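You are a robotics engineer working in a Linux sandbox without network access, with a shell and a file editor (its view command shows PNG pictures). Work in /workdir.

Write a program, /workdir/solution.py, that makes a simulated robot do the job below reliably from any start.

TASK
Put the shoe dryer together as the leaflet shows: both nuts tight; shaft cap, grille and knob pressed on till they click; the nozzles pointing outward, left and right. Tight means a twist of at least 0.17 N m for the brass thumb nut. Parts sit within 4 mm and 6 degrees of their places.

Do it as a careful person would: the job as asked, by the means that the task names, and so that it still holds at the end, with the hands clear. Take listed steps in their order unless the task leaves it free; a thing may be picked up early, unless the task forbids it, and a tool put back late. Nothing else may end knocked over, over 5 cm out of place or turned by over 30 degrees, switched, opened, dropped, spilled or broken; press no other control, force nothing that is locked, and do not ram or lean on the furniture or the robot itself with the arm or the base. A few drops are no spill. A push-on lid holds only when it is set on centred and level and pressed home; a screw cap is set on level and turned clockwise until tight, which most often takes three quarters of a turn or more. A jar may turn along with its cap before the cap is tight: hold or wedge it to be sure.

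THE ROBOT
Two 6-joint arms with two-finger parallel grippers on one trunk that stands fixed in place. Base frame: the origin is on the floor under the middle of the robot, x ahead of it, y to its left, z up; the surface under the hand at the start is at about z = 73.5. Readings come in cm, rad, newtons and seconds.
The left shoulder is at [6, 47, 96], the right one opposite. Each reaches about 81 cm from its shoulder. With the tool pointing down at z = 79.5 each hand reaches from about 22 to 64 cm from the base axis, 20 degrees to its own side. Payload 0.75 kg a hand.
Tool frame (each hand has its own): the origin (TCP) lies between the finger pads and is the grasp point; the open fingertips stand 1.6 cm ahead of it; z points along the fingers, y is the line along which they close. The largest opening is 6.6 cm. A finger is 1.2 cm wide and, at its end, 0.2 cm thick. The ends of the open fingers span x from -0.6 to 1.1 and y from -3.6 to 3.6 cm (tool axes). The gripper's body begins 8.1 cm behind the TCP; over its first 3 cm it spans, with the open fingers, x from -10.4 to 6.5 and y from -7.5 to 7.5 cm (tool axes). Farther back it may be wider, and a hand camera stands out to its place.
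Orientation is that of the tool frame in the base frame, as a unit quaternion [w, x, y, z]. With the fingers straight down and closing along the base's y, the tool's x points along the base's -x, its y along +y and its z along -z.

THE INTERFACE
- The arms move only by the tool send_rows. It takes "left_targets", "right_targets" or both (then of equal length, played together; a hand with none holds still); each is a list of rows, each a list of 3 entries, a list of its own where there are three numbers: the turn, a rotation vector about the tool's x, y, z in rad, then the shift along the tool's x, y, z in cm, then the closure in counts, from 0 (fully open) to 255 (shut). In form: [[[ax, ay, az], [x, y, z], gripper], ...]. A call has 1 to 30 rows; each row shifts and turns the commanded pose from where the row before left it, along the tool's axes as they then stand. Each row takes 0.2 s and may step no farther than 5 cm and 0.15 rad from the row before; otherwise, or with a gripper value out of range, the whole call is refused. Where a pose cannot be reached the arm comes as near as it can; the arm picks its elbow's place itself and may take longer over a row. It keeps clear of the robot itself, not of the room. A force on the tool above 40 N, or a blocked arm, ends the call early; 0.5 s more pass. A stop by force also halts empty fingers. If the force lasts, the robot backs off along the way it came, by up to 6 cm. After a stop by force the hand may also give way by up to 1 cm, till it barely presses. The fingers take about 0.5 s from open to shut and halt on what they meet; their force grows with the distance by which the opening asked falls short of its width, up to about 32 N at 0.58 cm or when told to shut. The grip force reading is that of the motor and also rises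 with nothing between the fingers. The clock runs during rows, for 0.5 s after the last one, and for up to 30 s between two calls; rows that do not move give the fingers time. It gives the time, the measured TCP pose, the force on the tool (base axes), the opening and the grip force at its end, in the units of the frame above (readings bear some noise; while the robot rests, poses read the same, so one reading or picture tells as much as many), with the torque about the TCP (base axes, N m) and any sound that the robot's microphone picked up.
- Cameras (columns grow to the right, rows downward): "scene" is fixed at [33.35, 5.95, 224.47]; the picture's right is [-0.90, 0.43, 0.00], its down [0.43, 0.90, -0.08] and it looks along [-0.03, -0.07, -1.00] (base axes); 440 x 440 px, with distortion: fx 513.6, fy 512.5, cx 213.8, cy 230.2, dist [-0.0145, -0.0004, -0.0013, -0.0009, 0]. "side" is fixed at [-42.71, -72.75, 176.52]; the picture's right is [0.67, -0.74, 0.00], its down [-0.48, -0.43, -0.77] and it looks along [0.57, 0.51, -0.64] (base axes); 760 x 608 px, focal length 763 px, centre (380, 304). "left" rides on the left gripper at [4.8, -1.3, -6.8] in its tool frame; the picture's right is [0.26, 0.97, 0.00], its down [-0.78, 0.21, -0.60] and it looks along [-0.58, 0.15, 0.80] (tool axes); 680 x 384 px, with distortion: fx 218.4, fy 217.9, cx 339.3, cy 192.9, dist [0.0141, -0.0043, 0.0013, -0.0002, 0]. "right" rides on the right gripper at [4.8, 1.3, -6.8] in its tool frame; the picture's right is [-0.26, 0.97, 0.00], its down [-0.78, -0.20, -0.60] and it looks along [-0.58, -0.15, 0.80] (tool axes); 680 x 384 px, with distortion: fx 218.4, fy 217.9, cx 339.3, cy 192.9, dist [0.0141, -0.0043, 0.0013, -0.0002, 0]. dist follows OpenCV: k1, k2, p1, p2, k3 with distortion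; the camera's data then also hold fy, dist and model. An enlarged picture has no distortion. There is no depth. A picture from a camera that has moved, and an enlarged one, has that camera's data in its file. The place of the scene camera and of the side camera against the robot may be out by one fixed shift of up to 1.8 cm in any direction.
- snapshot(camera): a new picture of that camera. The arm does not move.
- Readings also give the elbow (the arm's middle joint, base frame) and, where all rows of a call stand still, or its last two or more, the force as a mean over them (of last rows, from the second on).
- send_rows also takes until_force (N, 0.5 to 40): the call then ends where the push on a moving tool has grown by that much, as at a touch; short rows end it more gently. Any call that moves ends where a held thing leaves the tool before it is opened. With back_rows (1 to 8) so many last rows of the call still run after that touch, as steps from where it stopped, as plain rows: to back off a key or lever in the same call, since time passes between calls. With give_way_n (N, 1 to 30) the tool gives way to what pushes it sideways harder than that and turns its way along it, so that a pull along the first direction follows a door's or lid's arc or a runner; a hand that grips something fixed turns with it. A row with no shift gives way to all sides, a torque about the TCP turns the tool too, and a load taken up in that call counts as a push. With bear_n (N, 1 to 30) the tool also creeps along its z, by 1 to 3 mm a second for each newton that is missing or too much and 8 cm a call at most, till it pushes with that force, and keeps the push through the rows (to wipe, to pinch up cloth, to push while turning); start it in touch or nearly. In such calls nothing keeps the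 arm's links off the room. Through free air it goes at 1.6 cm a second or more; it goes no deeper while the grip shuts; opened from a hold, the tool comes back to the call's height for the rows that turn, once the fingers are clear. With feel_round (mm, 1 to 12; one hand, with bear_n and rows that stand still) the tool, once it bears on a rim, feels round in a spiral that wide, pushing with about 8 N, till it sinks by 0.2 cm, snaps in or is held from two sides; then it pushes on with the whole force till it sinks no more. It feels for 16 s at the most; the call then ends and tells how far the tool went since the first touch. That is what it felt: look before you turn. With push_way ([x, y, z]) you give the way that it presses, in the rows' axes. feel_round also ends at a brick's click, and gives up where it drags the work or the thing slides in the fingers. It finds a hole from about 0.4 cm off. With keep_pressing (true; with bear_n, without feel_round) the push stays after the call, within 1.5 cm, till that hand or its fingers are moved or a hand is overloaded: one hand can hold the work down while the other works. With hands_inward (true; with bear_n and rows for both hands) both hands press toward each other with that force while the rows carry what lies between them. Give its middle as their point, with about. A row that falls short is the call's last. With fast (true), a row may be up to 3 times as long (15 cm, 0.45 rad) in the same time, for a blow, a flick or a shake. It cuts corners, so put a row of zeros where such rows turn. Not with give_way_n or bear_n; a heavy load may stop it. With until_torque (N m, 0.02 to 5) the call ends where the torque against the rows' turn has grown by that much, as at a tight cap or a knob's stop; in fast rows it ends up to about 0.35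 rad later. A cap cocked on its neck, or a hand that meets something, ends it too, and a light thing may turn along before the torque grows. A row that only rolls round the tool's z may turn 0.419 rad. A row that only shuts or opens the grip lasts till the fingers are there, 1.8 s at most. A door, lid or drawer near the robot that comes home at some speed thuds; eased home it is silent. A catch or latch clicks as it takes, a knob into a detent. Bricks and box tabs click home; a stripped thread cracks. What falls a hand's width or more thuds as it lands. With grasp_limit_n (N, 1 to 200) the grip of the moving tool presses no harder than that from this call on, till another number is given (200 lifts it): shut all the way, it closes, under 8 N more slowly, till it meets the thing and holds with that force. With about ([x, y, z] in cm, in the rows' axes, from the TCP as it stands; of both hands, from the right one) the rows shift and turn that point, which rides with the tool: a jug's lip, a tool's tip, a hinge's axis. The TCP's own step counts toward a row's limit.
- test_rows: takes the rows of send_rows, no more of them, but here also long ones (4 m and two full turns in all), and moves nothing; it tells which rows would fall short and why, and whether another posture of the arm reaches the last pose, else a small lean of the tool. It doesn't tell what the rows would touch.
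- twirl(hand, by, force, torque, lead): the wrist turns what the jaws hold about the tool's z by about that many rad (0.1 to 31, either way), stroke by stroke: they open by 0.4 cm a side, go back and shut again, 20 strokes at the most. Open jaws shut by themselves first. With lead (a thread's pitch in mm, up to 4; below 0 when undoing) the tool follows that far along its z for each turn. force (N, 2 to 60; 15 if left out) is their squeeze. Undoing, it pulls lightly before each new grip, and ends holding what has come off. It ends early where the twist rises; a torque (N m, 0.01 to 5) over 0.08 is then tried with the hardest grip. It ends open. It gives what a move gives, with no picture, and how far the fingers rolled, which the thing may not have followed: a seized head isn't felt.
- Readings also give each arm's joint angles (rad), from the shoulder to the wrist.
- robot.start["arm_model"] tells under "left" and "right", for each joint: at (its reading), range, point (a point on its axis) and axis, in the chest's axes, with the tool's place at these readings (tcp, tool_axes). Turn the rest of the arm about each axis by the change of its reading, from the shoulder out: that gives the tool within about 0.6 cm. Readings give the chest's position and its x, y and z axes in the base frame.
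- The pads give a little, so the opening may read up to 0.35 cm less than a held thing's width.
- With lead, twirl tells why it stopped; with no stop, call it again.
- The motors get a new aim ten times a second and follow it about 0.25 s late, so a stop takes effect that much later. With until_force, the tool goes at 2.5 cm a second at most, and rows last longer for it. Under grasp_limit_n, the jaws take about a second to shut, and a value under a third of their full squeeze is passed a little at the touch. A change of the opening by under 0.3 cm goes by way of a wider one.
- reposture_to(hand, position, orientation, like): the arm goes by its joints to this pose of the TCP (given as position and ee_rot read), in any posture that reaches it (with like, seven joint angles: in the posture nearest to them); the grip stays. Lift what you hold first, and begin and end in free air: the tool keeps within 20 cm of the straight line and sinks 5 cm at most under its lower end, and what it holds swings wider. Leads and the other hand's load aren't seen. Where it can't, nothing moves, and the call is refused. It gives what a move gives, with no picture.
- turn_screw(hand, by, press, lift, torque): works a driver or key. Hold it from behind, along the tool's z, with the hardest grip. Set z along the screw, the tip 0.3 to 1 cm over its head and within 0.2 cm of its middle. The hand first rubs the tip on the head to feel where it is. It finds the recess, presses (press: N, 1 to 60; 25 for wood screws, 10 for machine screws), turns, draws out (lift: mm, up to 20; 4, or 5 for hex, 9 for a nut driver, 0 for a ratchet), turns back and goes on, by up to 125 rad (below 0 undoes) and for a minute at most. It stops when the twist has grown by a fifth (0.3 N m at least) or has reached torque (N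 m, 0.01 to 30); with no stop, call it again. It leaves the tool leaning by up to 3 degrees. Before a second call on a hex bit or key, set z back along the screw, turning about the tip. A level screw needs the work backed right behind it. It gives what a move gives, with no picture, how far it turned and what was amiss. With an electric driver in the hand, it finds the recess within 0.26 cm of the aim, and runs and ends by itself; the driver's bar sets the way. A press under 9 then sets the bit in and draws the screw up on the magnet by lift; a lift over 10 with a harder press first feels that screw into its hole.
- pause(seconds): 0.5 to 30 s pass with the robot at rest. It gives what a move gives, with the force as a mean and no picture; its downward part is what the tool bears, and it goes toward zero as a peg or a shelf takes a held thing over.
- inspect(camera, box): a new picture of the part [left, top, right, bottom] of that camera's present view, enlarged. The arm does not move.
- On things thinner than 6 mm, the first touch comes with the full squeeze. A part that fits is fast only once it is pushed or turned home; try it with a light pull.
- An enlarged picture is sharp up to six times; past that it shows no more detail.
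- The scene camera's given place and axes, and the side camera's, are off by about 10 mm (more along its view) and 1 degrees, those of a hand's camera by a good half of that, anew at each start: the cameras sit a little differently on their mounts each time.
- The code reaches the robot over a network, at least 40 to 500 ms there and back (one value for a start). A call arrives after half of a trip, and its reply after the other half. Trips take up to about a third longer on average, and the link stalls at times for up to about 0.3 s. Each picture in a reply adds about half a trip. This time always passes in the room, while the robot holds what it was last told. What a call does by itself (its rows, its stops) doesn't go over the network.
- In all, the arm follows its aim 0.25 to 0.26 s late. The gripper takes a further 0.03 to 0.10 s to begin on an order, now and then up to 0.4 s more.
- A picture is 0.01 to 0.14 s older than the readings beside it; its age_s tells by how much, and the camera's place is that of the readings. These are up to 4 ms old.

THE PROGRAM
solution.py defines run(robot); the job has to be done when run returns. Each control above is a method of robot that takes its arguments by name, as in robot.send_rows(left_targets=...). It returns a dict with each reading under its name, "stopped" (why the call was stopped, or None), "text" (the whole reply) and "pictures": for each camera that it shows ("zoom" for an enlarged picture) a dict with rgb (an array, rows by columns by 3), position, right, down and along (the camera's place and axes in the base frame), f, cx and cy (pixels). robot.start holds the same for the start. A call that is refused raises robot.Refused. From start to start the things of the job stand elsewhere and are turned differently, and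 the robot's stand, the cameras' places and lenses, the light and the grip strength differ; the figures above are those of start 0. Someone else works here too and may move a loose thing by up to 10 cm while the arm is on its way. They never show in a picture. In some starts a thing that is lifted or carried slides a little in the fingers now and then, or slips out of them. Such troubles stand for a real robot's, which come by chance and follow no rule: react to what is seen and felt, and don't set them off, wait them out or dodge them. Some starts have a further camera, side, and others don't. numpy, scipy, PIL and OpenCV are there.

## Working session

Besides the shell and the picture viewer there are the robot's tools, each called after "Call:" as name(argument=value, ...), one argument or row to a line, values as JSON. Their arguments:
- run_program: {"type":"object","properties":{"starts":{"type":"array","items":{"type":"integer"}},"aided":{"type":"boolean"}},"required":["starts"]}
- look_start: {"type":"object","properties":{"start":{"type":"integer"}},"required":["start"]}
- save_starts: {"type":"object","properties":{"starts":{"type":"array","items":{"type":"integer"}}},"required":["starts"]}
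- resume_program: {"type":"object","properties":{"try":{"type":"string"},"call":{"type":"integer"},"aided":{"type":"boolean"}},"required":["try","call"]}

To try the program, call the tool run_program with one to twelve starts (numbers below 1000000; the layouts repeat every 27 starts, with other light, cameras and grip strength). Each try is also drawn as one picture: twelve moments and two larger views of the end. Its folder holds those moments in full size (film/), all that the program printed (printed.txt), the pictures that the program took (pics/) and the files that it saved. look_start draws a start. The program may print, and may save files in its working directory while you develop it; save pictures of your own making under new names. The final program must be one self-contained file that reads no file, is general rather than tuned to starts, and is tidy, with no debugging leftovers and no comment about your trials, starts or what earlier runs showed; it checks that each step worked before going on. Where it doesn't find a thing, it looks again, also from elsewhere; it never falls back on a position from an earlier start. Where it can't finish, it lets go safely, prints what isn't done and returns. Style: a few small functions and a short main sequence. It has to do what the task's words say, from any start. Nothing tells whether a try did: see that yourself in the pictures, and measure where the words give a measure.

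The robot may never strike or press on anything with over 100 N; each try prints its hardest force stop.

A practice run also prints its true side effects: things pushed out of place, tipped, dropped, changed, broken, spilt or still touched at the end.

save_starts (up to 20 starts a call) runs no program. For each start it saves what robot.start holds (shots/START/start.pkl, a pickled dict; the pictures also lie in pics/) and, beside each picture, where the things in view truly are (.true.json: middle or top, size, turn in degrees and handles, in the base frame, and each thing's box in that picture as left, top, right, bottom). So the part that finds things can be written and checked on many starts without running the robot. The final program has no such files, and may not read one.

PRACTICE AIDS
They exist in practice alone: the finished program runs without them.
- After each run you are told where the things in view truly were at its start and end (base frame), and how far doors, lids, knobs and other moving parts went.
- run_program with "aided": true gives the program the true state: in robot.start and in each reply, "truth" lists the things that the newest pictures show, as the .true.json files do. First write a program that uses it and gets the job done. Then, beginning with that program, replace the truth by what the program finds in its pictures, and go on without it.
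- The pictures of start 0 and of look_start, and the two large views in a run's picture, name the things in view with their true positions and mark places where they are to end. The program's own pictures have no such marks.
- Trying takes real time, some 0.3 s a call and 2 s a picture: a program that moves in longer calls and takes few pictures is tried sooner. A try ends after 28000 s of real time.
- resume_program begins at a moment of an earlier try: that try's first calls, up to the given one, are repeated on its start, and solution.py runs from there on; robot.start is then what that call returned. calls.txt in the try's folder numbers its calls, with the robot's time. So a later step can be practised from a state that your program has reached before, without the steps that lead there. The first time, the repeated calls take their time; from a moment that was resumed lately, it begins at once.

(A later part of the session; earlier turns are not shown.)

Call:
run_program(
  starts=[3,4,5,6,7,8,9,10,11,12,13,14],
  aided=true,
)

```text
start 3: the program ran to its end; ended at 69 s after 45 calls; force stops 0; side effects: none; picture: runs/011_start3/film.png
truly, at the start (base frame, cm): dryer housing middle [52.5, 1.6, 77.5], turned 120.0 degrees; yellow fan wheel middle [31.6, 9.8, 74.6], turned -140.0 degrees; blue filter middle [37.2, 45.6, 76.5], turned -26.0 degrees; green charcoal pot middle [30.0, 26.3, 75.6], turned -149.0 degrees; blue filter middle [35.3, 41.6, 76.5], turned -26.0 degrees; green charcoal pot middle [37.7, 22.4, 75.6], turned 60.0 degrees; dryer lid middle [54.0, 34.5, 74.8], turned -76.0 degrees; long air tube middle [35.2, -29.0, 80.6], turned -83.0 degrees; orange nozzle middle [49.3, -18.9, 77.9], turned -180.0 degrees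; long air tube middle [36.2, -40.0, 80.6], turned 172.0 degrees; orange nozzle middle [40.7, -20.3, 77.1], turned 17.0 degrees; short air tube middle [41.7, -49.5, 77.6], turned 134.0 degrees; orange nozzle middle [49.1, -30.0, 77.9], turned -180.0 degrees; short air tube middle [53.3, -47.1, 77.6], turned 151.0 degrees; orange nozzle middle [67.2, -37.2, 77.1], turned -159.0 degrees; red shaft cap middle [35.9, -3.6, 74.2], turned 23.0 degrees
truly, at the end (base frame, cm): dryer housing middle [52.5, 1.6, 77.5], turned 120.0 degrees; yellow fan wheel middle [31.6, 9.8, 74.6], turned -140.0 degrees; blue filter middle [37.2, 45.6, 76.5], turned -26.0 degrees; green charcoal pot middle [30.0, 26.3, 75.6], turned -149.0 degrees; blue filter middle [35.3, 41.6, 76.5], turned -26.0 degrees; green charcoal pot middle [37.7, 22.4, 75.6], turned 60.0 degrees; dryer lid middle [54.0, 34.5, 74.8], turned -76.0 degrees; long air tube middle [35.2, -29.0, 80.6], turned -83.0 degrees; orange nozzle middle [49.3, -18.9, 77.9], turned -180.0 degrees; long air tube middle [36.2, -40.0, 80.6], turned 172.0 degrees; orange nozzle middle [40.7, -20.3, 77.1], turned 17.0 degrees; short air tube middle [41.7, -49.5, 77.6], turned 134.0 degrees; orange nozzle middle [49.1, -30.0, 77.9], turned -180.0 degrees; short air tube middle [53.3, -47.1, 77.6], turned 151.0 degrees; orange nozzle middle [67.2, -37.2, 77.1], turned -159.0 degrees; red shaft cap middle [35.9, -3.6, 74.2], turned 23.0 degrees

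start 4: the program ran to its end; ended at 65 s after 44 calls; force stops 0; side effects: none; picture: runs/011_start4/film.png
truly, at the start (base frame, cm): dryer housing middle [39.2, -9.2, 77.5], turned 177.0 degrees; yellow fan wheel middle [20.2, 11.9, 74.6], turned -35.0 degrees; blue filter middle [31.8, 35.6, 76.5], turned -11.0 degrees; green charcoal pot middle [29.5, 19.9, 75.6], turned 97.0 degrees; blue filter middle [31.0, 31.3, 76.5], turned -11.0 degrees; green charcoal pot middle [25.8, 3.9, 75.6], turned -8.0 degrees; dryer lid middle [48.0, 17.5, 74.8], turned 82.0 degrees; long air tube middle [52.6, -31.3, 80.6], turned 72.0 degrees; orange nozzle middle [36.6, -22.4, 77.1], turned -26.0 degrees; long air tube middle [58.7, -25.6, 80.6], turned 166.0 degrees; orange nozzle middle [36.4, -31.1, 77.1], turned 34.0 degrees; short air tube middle [68.0, -45.9, 77.6], turned 96.0 degrees; orange nozzle middle [55.3, -40.7, 77.1], turned 159.0 degrees; short air tube middle [27.8, -32.6, 77.6], turned -144.0 degrees; orange nozzle middle [37.4, -42.7, 77.1], turned 124.0 degrees; red shaft cap middle [34.8, 11.6, 74.2], turned -166.0 degrees
truly, at the end (base frame, cm): dryer housing middle [39.2, -9.2, 77.5], turned 177.0 degrees; yellow fan wheel middle [20.2, 11.9, 74.6], turned -35.0 degrees; blue filter middle [31.8, 35.6, 76.5], turned -11.0 degrees; green charcoal pot middle [29.5, 19.9, 75.6], turned 97.0 degrees; blue filter middle [31.0, 31.3, 76.5], turned -11.0 degrees; green charcoal pot middle [25.8, 3.9, 75.6], turned -8.0 degrees; dryer lid middle [48.0, 17.5, 74.8], turned 82.0 degrees; long air tube middle [52.6, -31.3, 80.6], turned 72.0 degrees; orange nozzle middle [36.6, -22.4, 77.1], turned -26.0 degrees; long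 air tube middle [58.7, -25.6, 80.6], turned 166.0 degrees; orange nozzle middle [36.4, -31.1, 77.1], turned 34.0 degrees; short air tube middle [68.0, -45.9, 77.6], turned 96.0 degrees; orange nozzle middle [55.3, -40.7, 77.1], turned 159.0 degrees; short air tube middle [27.8, -32.6, 77.6], turned -144.0 degrees; orange nozzle middle [37.4, -42.7, 77.1], turned 124.0 degrees; red shaft cap middle [34.8, 11.6, 74.2], turned -166.0 degrees

start 5: the program ran to its end; ended at 80 s after 44 calls; force stops 0; side effects: none; picture: runs/011_start5/film.png
truly, at the start (base frame, cm): dryer housing middle [46.2, -1.8, 77.5], turned -86.0 degrees; yellow fan wheel middle [30.8, 4.6, 74.6], turned 13.0 degrees; blue filter middle [30.6, 28.6, 76.5], turned 1.0 degrees; green charcoal pot middle [34.7, 42.9, 75.6], turned 114.0 degrees; blue filter middle [30.7, 24.2, 76.5], turned 1.0 degrees; green charcoal pot middle [38.6, 17.0, 75.6], turned -168.0 degrees; dryer lid middle [50.5, 30.4, 74.8], turned 91.0 degrees; long air tube middle [31.1, -37.7, 80.6], turned 84.0 degrees; orange nozzle middle [57.7, -19.7, 77.9], turned 171.0 degrees; long air tube middle [43.3, -51.0, 80.6], turned -164.0 degrees; orange nozzle middle [42.2, -34.4, 77.1], turned -102.0 degrees; short air tube middle [30.9, -16.1, 77.6], turned 161.0 degrees; orange nozzle middle [43.7, -42.7, 77.1], turned 31.0 degrees; short air tube middle [31.9, -27.0, 77.6], turned 26.0 degrees; orange nozzle middle [54.4, -40.4, 77.9], turned 171.0 degrees; red shaft cap middle [58.7, 5.2, 74.2], turned 151.0 degrees
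truly, at the end (base frame, cm): dryer housing middle [46.2, -1.8, 77.5], turned -86.0 degrees; yellow fan wheel middle [30.8, 4.6, 74.6], turned 13.0 degrees; blue filter middle [30.6, 28.6, 76.5], turned 1.0 degrees; green charcoal pot middle [34.7, 42.9, 75.6], turned 114.0 degrees; blue filter middle [30.7, 24.2, 76.5], turned 1.0 degrees; green charcoal pot middle [38.6, 17.0, 75.6], turned -168.0 degrees; dryer lid middle [50.5, 30.4, 74.8], turned 91.0 degrees; long air tube middle [31.1, -37.7, 80.6], turned 84.0 degrees; orange nozzle middle [57.7, -19.7, 77.9], turned 171.0 degrees; long air tube middle [43.3, -51.0, 80.6], turned -164.0 degrees; orange nozzle middle [42.2, -34.4, 77.1], turned -102.0 degrees; short air tube middle [30.9, -16.1, 77.6], turned 161.0 degrees; orange nozzle middle [43.7, -42.7, 77.1], turned 31.0 degrees; short air tube middle [31.9, -27.0, 77.6], turned 26.0 degrees; orange nozzle middle [54.4, -40.4, 77.9], turned 171.0 degrees; red shaft cap middle [58.7, 5.2, 74.2], turned 151.0 degrees

start 6: the program ran to its end; ended at 70 s after 45 calls; force stops 0; side effects: none; picture: runs/011_start6/film.png
truly, at the start (base frame, cm): dryer housing middle [44.0, 1.5, 77.5], turned -90.0 degrees; yellow fan wheel middle [26.2, 14.9, 74.6], turned 82.0 degrees; blue filter middle [30.2, 41.4, 76.5], turned -15.0 degrees; green charcoal pot middle [27.5, 2.4, 75.6], turned -58.0 degrees; blue filter middle [29.1, 37.2, 76.5], turned -15.0 degrees; green charcoal pot middle [34.1, 21.6, 75.6], turned -165.0 degrees; dryer lid middle [50.6, 34.9, 74.8], turned -92.0 degrees; long air tube middle [56.7, -17.8, 80.6], turned 94.0 degrees; orange nozzle middle [34.5, -16.5, 77.1], turned 162.0 degrees; long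 air tube middle [52.4, -25.9, 80.6], turned -149.0 degrees; orange nozzle middle [43.2, -23.3, 77.9], turned -52.0 degrees; short air tube middle [30.2, -6.9, 77.6], turned -105.0 degrees; orange nozzle middle [34.8, -40.2, 77.1], turned -100.0 degrees; short air tube middle [56.2, 1.0, 77.6], turned 105.0 degrees; orange nozzle middle [56.3, -42.9, 77.1], turned 152.0 degrees; red shaft cap middle [56.4, 17.6, 74.2], turned -141.0 degrees
truly, at the end (base frame, cm): dryer housing middle [44.0, 1.5, 77.5], turned -90.0 degrees; yellow fan wheel middle [26.2, 14.9, 74.6], turned 82.0 degrees; blue filter middle [30.2, 41.4, 76.5], turned -15.0 degrees; green charcoal pot middle [27.5, 2.4, 75.6], turned -58.0 degrees; blue filter middle [29.1, 37.2, 76.5], turned -15.0 degrees; green charcoal pot middle [34.1, 21.6, 75.6], turned -165.0 degrees; dryer lid middle [50.6, 34.9, 74.8], turned -92.0 degrees; long air tube middle [56.7, -17.8, 80.6], turned 94.0 degrees; orange nozzle middle [34.5, -16.5, 77.1], turned 162.0 degrees; long air tube middle [52.4, -25.9, 80.6], turned -149.0 degrees; orange nozzle middle [43.2, -23.3, 77.9], turned -52.0 degrees; short air tube middle [30.2, -6.9, 77.6], turned -105.0 degrees; orange nozzle middle [34.8, -40.2, 77.1], turned -100.0 degrees; short air tube middle [56.2, 1.0, 77.6], turned 105.0 degrees; orange nozzle middle [56.3, -42.9, 77.1], turned 152.0 degrees; red shaft cap middle [56.4, 17.6, 74.2], turned -141.0 degrees

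start 7: the program ran to its end; ended at 75 s after 46 calls; force stops 0; side effects: none; picture: runs/011_start7/film.png
truly, at the start (base frame, cm): dryer housing middle [42.5, 1.0, 77.5], turned -79.0 degrees; yellow fan wheel middle [35.4, 23.2, 74.6], turned 174.0 degrees; blue filter middle [33.7, 43.5, 76.5], turned 11.0 degrees; green charcoal pot middle [34.0, 31.6, 75.6], turned -108.0 degrees; blue filter middle [34.6, 39.2, 76.5], turned 11.0 degrees; green charcoal pot middle [27.4, 26.6, 75.6], turned -81.0 degrees; dryer lid middle [49.8, 36.3, 74.8], turned 93.0 degrees; long air tube middle [36.4, -23.9, 80.6], turned -15.0 degrees; orange nozzle middle [59.2, -16.3, 77.1], turned 59.0 degrees; long air tube middle [27.4, -26.9, 80.6], turned -169.0 degrees; orange nozzle middle [69.9, -16.5, 77.1], turned 154.0 degrees; short air tube middle [68.6, -24.7, 77.6], turned -23.0 degrees; orange nozzle middle [44.5, -35.1, 77.9], turned -13.0 degrees; short air tube middle [58.5, 0.4, 77.6], turned 128.0 degrees; orange nozzle middle [63.6, -37.2, 77.1], turned 146.0 degrees; red shaft cap middle [49.0, -21.2, 74.2], turned 5.0 degrees
truly, at the end (base frame, cm): dryer housing middle [42.5, 1.0, 77.5], turned -79.0 degrees; yellow fan wheel middle [35.4, 23.2, 74.6], turned 174.0 degrees; blue filter middle [33.7, 43.5, 76.5], turned 11.0 degrees; green charcoal pot middle [34.0, 31.6, 75.6], turned -108.0 degrees; blue filter middle [34.6, 39.2, 76.5], turned 11.0 degrees; green charcoal pot middle [27.4, 26.6, 75.6], turned -81.0 degrees; dryer lid middle [49.8, 36.3, 74.8], turned 93.0 degrees; long air tube middle [36.4, -23.9, 80.6], turned -15.0 degrees; orange nozzle middle [59.2, -16.3, 77.1], turned 59.0 degrees; long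 air tube middle [27.4, -26.9, 80.6], turned -169.0 degrees; orange nozzle middle [69.9, -16.5, 77.1], turned 154.0 degrees; short air tube middle [68.6, -24.7, 77.6], turned -23.0 degrees; orange nozzle middle [44.5, -35.1, 77.9], turned -13.0 degrees; short air tube middle [58.5, 0.4, 77.6], turned 128.0 degrees; orange nozzle middle [63.6, -37.2, 77.1], turned 146.0 degrees; red shaft cap middle [49.0, -21.2, 74.2], turned 5.0 degrees

start 8: the program ran to its end; ended at 69 s after 45 calls; force stops 0; side effects: none; picture: runs/011_start8/film.png
truly, at the start (base frame, cm): dryer housing middle [44.5, -3.0, 77.5], turned -87.0 degrees; yellow fan wheel middle [29.4, -10.4, 74.6], turned 28.0 degrees; blue filter middle [33.3, 40.1, 76.5], turned 7.0 degrees; green charcoal pot middle [57.3, 6.8, 75.6], turned 60.0 degrees; blue filter middle [33.9, 35.7, 76.5], turned 7.0 degrees; green charcoal pot middle [34.1, 16.9, 75.6], turned 41.0 degrees; dryer lid middle [56.6, 28.1, 74.8], turned 91.0 degrees; long air tube middle [63.1, -54.7, 80.6], turned 79.0 degrees; orange nozzle middle [51.0, -20.9, 77.9], turned 169.0 degrees; long air tube middle [34.8, -21.8, 80.6], turned -52.0 degrees; orange nozzle middle [49.6, -27.8, 77.9], turned 169.0 degrees; short air tube middle [60.4, -6.6, 77.6], turned -172.0 degrees; orange nozzle middle [50.6, -37.7, 77.9], turned 4.0 degrees; short air tube middle [72.5, -23.1, 77.6], turned -174.0 degrees; orange nozzle middle [51.4, -49.0, 77.1], turned 38.0 degrees; red shaft cap middle [39.7, 13.8, 74.2], turned 87.0 degrees
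truly, at the end (base frame, cm): dryer housing middle [44.5, -3.0, 77.5], turned -87.0 degrees; yellow fan wheel middle [29.4, -10.4, 74.6], turned 28.0 degrees; blue filter middle [33.3, 40.1, 76.5], turned 7.0 degrees; green charcoal pot middle [57.3, 6.8, 75.6], turned 60.0 degrees; blue filter middle [33.9, 35.7, 76.5], turned 7.0 degrees; green charcoal pot middle [34.1, 16.9, 75.6], turned 41.0 degrees; dryer lid middle [56.6, 28.1, 74.8], turned 91.0 degrees; long air tube middle [63.1, -54.7, 80.6], turned 79.0 degrees; orange nozzle middle [51.0, -20.9, 77.9], turned 169.0 degrees; long air tube middle [34.8, -21.8, 80.6], turned -52.0 degrees; orange nozzle middle [49.6, -27.8, 77.9], turned 169.0 degrees; short air tube middle [60.4, -6.6, 77.6], turned -172.0 degrees; orange nozzle middle [50.6, -37.7, 77.9], turned 4.0 degrees; short air tube middle [72.5, -23.1, 77.6], turned -174.0 degrees; orange nozzle middle [51.4, -49.0, 77.1], turned 38.0 degrees; red shaft cap middle [39.7, 13.8, 74.2], turned 87.0 degrees

start 9: the program ran to its end; ended at 69 s after 44 calls; force stops 0; side effects: none; picture: runs/011_start9/film.png
truly, at the start (base frame, cm): dryer housing middle [46.5, -4.7, 77.5], turned 92.0 degrees; yellow fan wheel middle [28.3, 0.7, 74.6], turned -73.0 degrees; blue filter middle [28.3, 37.9, 76.5], turned 11.0 degrees; green charcoal pot middle [24.1, -11.9, 75.6], turned 153.0 degrees; blue filter middle [29.1, 33.6, 76.5], turned 11.0 degrees; green charcoal pot middle [31.8, 25.7, 75.6], turned -125.0 degrees; dryer lid middle [44.8, 31.5, 74.8], turned -86.0 degrees; long air tube middle [57.4, -36.2, 80.6], turned -136.0 degrees; orange nozzle middle [37.6, -24.0, 77.1], turned -48.0 degrees; long air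 tube middle [50.7, -53.3, 80.6], turned 50.0 degrees; orange nozzle middle [33.8, -31.4, 77.1], turned -174.0 degrees; short air tube middle [50.2, -25.2, 77.6], turned 119.0 degrees; orange nozzle middle [43.5, -35.2, 77.9], turned -147.0 degrees; short air tube middle [27.8, -39.7, 77.6], turned -15.0 degrees; orange nozzle middle [58.1, -45.9, 75.0], turned -25.0 degrees; red shaft cap middle [26.4, 21.1, 74.2], turned -14.0 degrees
truly, at the end (base frame, cm): dryer housing middle [46.5, -4.7, 77.5], turned 92.0 degrees; yellow fan wheel middle [28.3, 0.7, 74.6], turned -73.0 degrees; blue filter middle [28.3, 37.9, 76.5], turned 11.0 degrees; green charcoal pot middle [24.1, -11.9, 75.6], turned 153.0 degrees; blue filter middle [29.1, 33.6, 76.5], turned 11.0 degrees; green charcoal pot middle [31.8, 25.7, 75.6], turned -125.0 degrees; dryer lid middle [44.8, 31.5, 74.8], turned -86.0 degrees; long air tube middle [57.4, -36.2, 80.6], turned -136.0 degrees; orange nozzle middle [37.6, -24.0, 77.1], turned -48.0 degrees; long air tube middle [50.7, -53.3, 80.6], turned 50.0 degrees; orange nozzle middle [33.8, -31.4, 77.1], turned -174.0 degrees; short air tube middle [50.2, -25.2, 77.6], turned 119.0 degrees; orange nozzle middle [43.5, -35.2, 77.9], turned -147.0 degrees; short air tube middle [27.8, -39.7, 77.6], turned -15.0 degrees; orange nozzle middle [58.1, -45.9, 75.0], turned -25.0 degrees; red shaft cap middle [26.4, 21.1, 74.2], turned -14.0 degrees

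start 10: the program ran to its end; ended at 69 s after 46 calls; force stops 0; side effects: none; picture: runs/011_start10/film.png
truly, at the start (base frame, cm): dryer housing middle [48.9, 2.6, 77.5], turned -87.0 degrees; yellow fan wheel middle [30.4, 14.5, 74.6], turned -157.0 degrees; blue filter middle [33.3, 40.2, 76.5], turned -6.0 degrees; green charcoal pot middle [33.9, -6.8, 75.6], turned -158.0 degrees; blue filter middle [32.9, 35.8, 76.5], turned -6.0 degrees; green charcoal pot middle [29.2, 5.9, 75.6], turned 163.0 degrees; dryer lid middle [49.8, 36.5, 74.8], turned -86.0 degrees; long air tube middle [60.8, -19.3, 80.6], turned 125.0 degrees; orange nozzle middle [40.1, -19.2, 77.1], turned 95.0 degrees; long air tube middle [61.3, -0.1, 80.6], turned 122.0 degrees; orange nozzle middle [53.2, -21.6, 77.1], turned 105.0 degrees; short air tube middle [40.6, -42.7, 77.6], turned 3.0 degrees; orange nozzle middle [63.0, -29.3, 77.1], turned 110.0 degrees; short air tube middle [72.7, -16.0, 77.6], turned -167.0 degrees; orange nozzle middle [60.8, -38.3, 77.1], turned -92.0 degrees; red shaft cap middle [29.5, -14.1, 74.2], turned 6.0 degrees
truly, at the end (base frame, cm): dryer housing middle [48.9, 2.6, 77.5], turned -87.0 degrees; yellow fan wheel middle [30.4, 14.5, 74.6], turned -157.0 degrees; blue filter middle [33.3, 40.2, 76.5], turned -6.0 degrees; green charcoal pot middle [33.9, -6.8, 75.6], turned -158.0 degrees; blue filter middle [32.9, 35.8, 76.5], turned -6.0 degrees; green charcoal pot middle [29.2, 5.9, 75.6], turned 163.0 degrees; dryer lid middle [49.8, 36.5, 74.8], turned -86.0 degrees; long air tube middle [60.8, -19.3, 80.6], turned 125.0 degrees; orange nozzle middle [40.1, -19.2, 77.1], turned 95.0 degrees; long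 air tube middle [61.3, -0.1, 80.6], turned 122.0 degrees; orange nozzle middle [53.2, -21.6, 77.1], turned 105.0 degrees; short air tube middle [40.6, -42.7, 77.6], turned 3.0 degrees; orange nozzle middle [63.0, -29.3, 77.1], turned 110.0 degrees; short air tube middle [72.7, -16.0, 77.6], turned -167.0 degrees; orange nozzle middle [60.8, -38.3, 77.1], turned -92.0 degrees; red shaft cap middle [29.5, -14.1, 74.2], turned 6.0 degrees

start 11: the program ran to its end; ended at 68 s after 44 calls; force stops 0; side effects: none; picture: runs/011_start11/film.png
truly, at the start (base frame, cm): dryer housing middle [49.0, -8.5, 77.5], turned -90.0 degrees; yellow fan wheel middle [35.9, -8.3, 74.6], turned 171.0 degrees; blue filter middle [34.7, 35.6, 76.5], turned 14.0 degrees; green charcoal pot middle [33.0, 24.0, 75.6], turned 72.0 degrees; blue filter middle [35.7, 31.3, 76.5], turned 14.0 degrees; green charcoal pot middle [32.5, 13.9, 75.6], turned 16.0 degrees; dryer lid middle [50.6, 20.9, 74.8], turned -86.0 degrees; long air tube middle [35.0, -41.1, 80.6], turned 126.0 degrees; orange nozzle middle [43.1, -26.8, 77.1], turned 2.0 degrees; long air tube middle [47.4, -59.0, 80.6], turned 177.0 degrees; orange nozzle middle [40.7, -32.8, 77.1], turned -179.0 degrees; short air tube middle [65.4, -14.7, 77.6], turned 124.0 degrees; orange nozzle middle [45.0, -44.8, 77.1], turned -21.0 degrees; short air tube middle [58.7, -26.5, 77.6], turned -24.0 degrees; orange nozzle middle [31.5, -50.6, 77.1], turned 128.0 degrees; red shaft cap middle [63.2, -4.7, 74.2], turned -126.0 degrees
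truly, at the end (base frame, cm): dryer housing middle [49.0, -8.5, 77.5], turned -90.0 degrees; yellow fan wheel middle [35.9, -8.3, 74.6], turned 171.0 degrees; blue filter middle [34.7, 35.6, 76.5], turned 14.0 degrees; green charcoal pot middle [33.0, 24.0, 75.6], turned 72.0 degrees; blue filter middle [35.7, 31.3, 76.5], turned 14.0 degrees; green charcoal pot middle [32.5, 13.9, 75.6], turned 16.0 degrees; dryer lid middle [50.6, 20.9, 74.8], turned -86.0 degrees; long air tube middle [35.0, -41.1, 80.6], turned 126.0 degrees; orange nozzle middle [43.1, -26.8, 77.1], turned 2.0 degrees; long air tube middle [47.4, -59.0, 80.6], turned 177.0 degrees; orange nozzle middle [40.7, -32.8, 77.1], turned -179.0 degrees; short air tube middle [65.4, -14.7, 77.6], turned 124.0 degrees; orange nozzle middle [45.0, -44.8, 77.1], turned -21.0 degrees; short air tube middle [58.7, -26.5, 77.6], turned -24.0 degrees; orange nozzle middle [31.5, -50.6, 77.1], turned 128.0 degrees; red shaft cap middle [63.2, -4.7, 74.2], turned -126.0 degrees

start 12: the program ran to its end; ended at 80 s after 46 calls; force stops 0; side effects: none; picture: runs/011_start12/film.png
truly, at the start (base frame, cm): dryer housing middle [45.4, 2.3, 77.5], turned -92.0 degrees; yellow fan wheel middle [61.9, 3.9, 74.6], turned 175.0 degrees; blue filter middle [38.6, 45.3, 76.5], turned -3.0 degrees; green charcoal pot middle [32.9, 22.3, 75.6], turned -85.0 degrees; blue filter middle [38.4, 40.9, 76.5], turned -3.0 degrees; green charcoal pot middle [36.9, 31.8, 75.6], turned 78.0 degrees; dryer lid middle [52.9, 34.5, 74.8], turned -98.0 degrees; long air tube middle [71.6, -22.4, 80.6], turned -58.0 degrees; orange nozzle middle [48.5, -19.2, 77.9], turned 0.0 degrees; long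 air tube middle [36.8, -25.1, 80.6], turned -33.0 degrees; orange nozzle middle [49.1, -25.5, 77.9], turned -174.0 degrees; short air tube middle [37.3, -32.5, 77.6], turned -177.0 degrees; orange nozzle middle [36.6, -39.7, 77.1], turned -87.0 degrees; short air tube middle [61.4, -20.0, 77.6], turned 100.0 degrees; orange nozzle middle [63.7, -42.6, 77.1], turned 58.0 degrees; red shaft cap middle [28.7, -3.4, 74.2], turned 144.0 degrees
truly, at the end (base frame, cm): dryer housing middle [45.4, 2.3, 77.5], turned -92.0 degrees; yellow fan wheel middle [61.9, 3.9, 74.6], turned 175.0 degrees; blue filter middle [38.6, 45.3, 76.5], turned -3.0 degrees; green charcoal pot middle [32.9, 22.3, 75.6], turned -85.0 degrees; blue filter middle [38.4, 40.9, 76.5], turned -3.0 degrees; green charcoal pot middle [36.9, 31.8, 75.6], turned 78.0 degrees; dryer lid middle [52.9, 34.5, 74.8], turned -98.0 degrees; long air tube middle [71.6, -22.4, 80.6], turned -58.0 degrees; orange nozzle middle [48.5, -19.2, 77.9], turned 0.0 degrees; long air tube middle [36.8, -25.1, 80.6], turned -33.0 degrees; orange nozzle middle [49.1, -25.5, 77.9], turned -174.0 degrees; short air tube middle [37.3, -32.5, 77.6], turned -177.0 degrees; orange nozzle middle [36.6, -39.7, 77.1], turned -87.0 degrees; short air tube middle [61.4, -20.0, 77.6], turned 100.0 degrees; orange nozzle middle [63.7, -42.6, 77.1], turned 58.0 degrees; red shaft cap middle [28.7, -3.4, 74.2], turned 144.0 degrees

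start 13: the program ran to its end; ended at 73 s after 45 calls; force stops 0; side effects: none; picture: runs/011_start13/film.png
truly, at the start (base frame, cm): dryer housing middle [44.0, 6.5, 77.5], turned -90.0 degrees; yellow fan wheel middle [30.0, 15.7, 74.6], turned 117.0 degrees; blue filter middle [31.7, 45.5, 76.5], turned 1.0 degrees; green charcoal pot middle [26.6, 28.8, 75.6], turned 112.0 degrees; blue filter middle [31.8, 41.1, 76.5], turned 1.0 degrees; green charcoal pot middle [25.2, 55.3, 75.6], turned -169.0 degrees; dryer lid middle [47.1, 39.7, 74.8], turned -99.0 degrees; long air tube middle [49.6, -38.2, 80.6], turned -166.0 degrees; orange nozzle middle [57.4, -15.9, 75.0], turned 49.0 degrees; long air tube middle [52.2, -43.6, 80.6], turned 2.0 degrees; orange nozzle middle [29.6, -13.4, 77.1], turned -18.0 degrees; short air tube middle [54.6, 2.1, 77.6], turned 174.0 degrees; orange nozzle middle [31.4, -33.6, 77.1], turned 123.0 degrees; short air tube middle [24.8, -31.7, 77.6], turned 52.0 degrees; orange nozzle middle [35.5, -35.3, 75.8], turned -79.0 degrees; red shaft cap middle [54.5, -10.4, 74.2], turned 80.0 degrees
truly, at the end (base frame, cm): dryer housing middle [44.0, 6.5, 77.5], turned -90.0 degrees; yellow fan wheel middle [30.0, 15.7, 74.6], turned 117.0 degrees; blue filter middle [31.7, 45.5, 76.5], turned 1.0 degrees; green charcoal pot middle [26.6, 28.8, 75.6], turned 112.0 degrees; blue filter middle [31.8, 41.1, 76.5], turned 1.0 degrees; green charcoal pot middle [25.2, 55.3, 75.6], turned -169.0 degrees; dryer lid middle [47.1, 39.7, 74.8], turned -99.0 degrees; long air tube middle [49.6, -38.2, 80.6], turned -166.0 degrees; orange nozzle middle [57.4, -15.9, 75.0], turned 49.0 degrees; long air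 tube middle [52.2, -43.6, 80.6], turned 2.0 degrees; orange nozzle middle [29.6, -13.4, 77.1], turned -18.0 degrees; short air tube middle [54.6, 2.1, 77.6], turned 174.0 degrees; orange nozzle middle [31.4, -33.6, 77.1], turned 123.0 degrees; short air tube middle [24.8, -31.7, 77.6], turned 52.0 degrees; orange nozzle middle [35.5, -35.3, 75.8], turned -79.0 degrees; red shaft cap middle [54.5, -10.4, 74.2], turned 80.0 degrees

start 14: the program ran to its end; ended at 78 s after 44 calls; force stops 0; side effects: none; picture: runs/011_start14/film.png
truly, at the start (base frame, cm): dryer housing middle [48.0, -9.9, 77.5], turned -89.0 degrees; yellow fan wheel middle [32.7, -5.5, 74.6], turned 93.0 degrees; blue filter middle [41.9, 26.4, 76.5], turned -18.0 degrees; green charcoal pot middle [31.9, 8.3, 75.6], turned 66.0 degrees; blue filter middle [40.5, 22.2, 76.5], turned -18.0 degrees; green charcoal pot middle [60.9, -10.0, 75.6], turned -149.0 degrees; dryer lid middle [54.7, 20.1, 74.8], turned -89.0 degrees; long air tube middle [72.8, -44.0, 80.6], turned 14.0 degrees; orange nozzle middle [40.6, -33.8, 77.1], turned 5.0 degrees; long air tube middle [66.2, -26.5, 80.6], turned 54.0 degrees; orange nozzle middle [65.5, -39.6, 75.4], turned -22.0 degrees; short air tube middle [58.8, -31.3, 77.6], turned 178.0 degrees; orange nozzle middle [42.8, -45.3, 77.1], turned -154.0 degrees; short air tube middle [29.2, -33.7, 77.6], turned -13.0 degrees; orange nozzle middle [33.6, -41.4, 77.1], turned 108.0 degrees; red shaft cap middle [32.3, 24.3, 74.2], turned -130.0 degrees
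truly, at the end (base frame, cm): dryer housing middle [48.0, -9.9, 77.5], turned -89.0 degrees; yellow fan wheel middle [32.7, -5.5, 74.6], turned 93.0 degrees; blue filter middle [41.9, 26.4, 76.5], turned -18.0 degrees; green charcoal pot middle [31.9, 8.3, 75.6], turned 66.0 degrees; blue filter middle [40.5, 22.2, 76.5], turned -18.0 degrees; green charcoal pot middle [60.9, -10.0, 75.6], turned -149.0 degrees; dryer lid middle [54.7, 20.1, 74.8], turned -89.0 degrees; long air tube middle [72.8, -44.0, 80.6], turned 14.0 degrees; orange nozzle middle [40.6, -33.8, 77.1], turned 5.0 degrees; long air tube middle [66.2, -26.5, 80.6], turned 54.0 degrees; orange nozzle middle [65.5, -39.6, 75.4], turned -22.0 degrees; short air tube middle [58.8, -31.3, 77.6], turned 178.0 degrees; orange nozzle middle [42.8, -45.3, 77.1], turned -154.0 degrees; short air tube middle [29.2, -33.7, 77.6], turned -13.0 degrees; orange nozzle middle [33.6, -41.4, 77.1], turned 108.0 degrees; red shaft cap middle [32.3, 24.3, 74.2], turned -130.0 degrees
```

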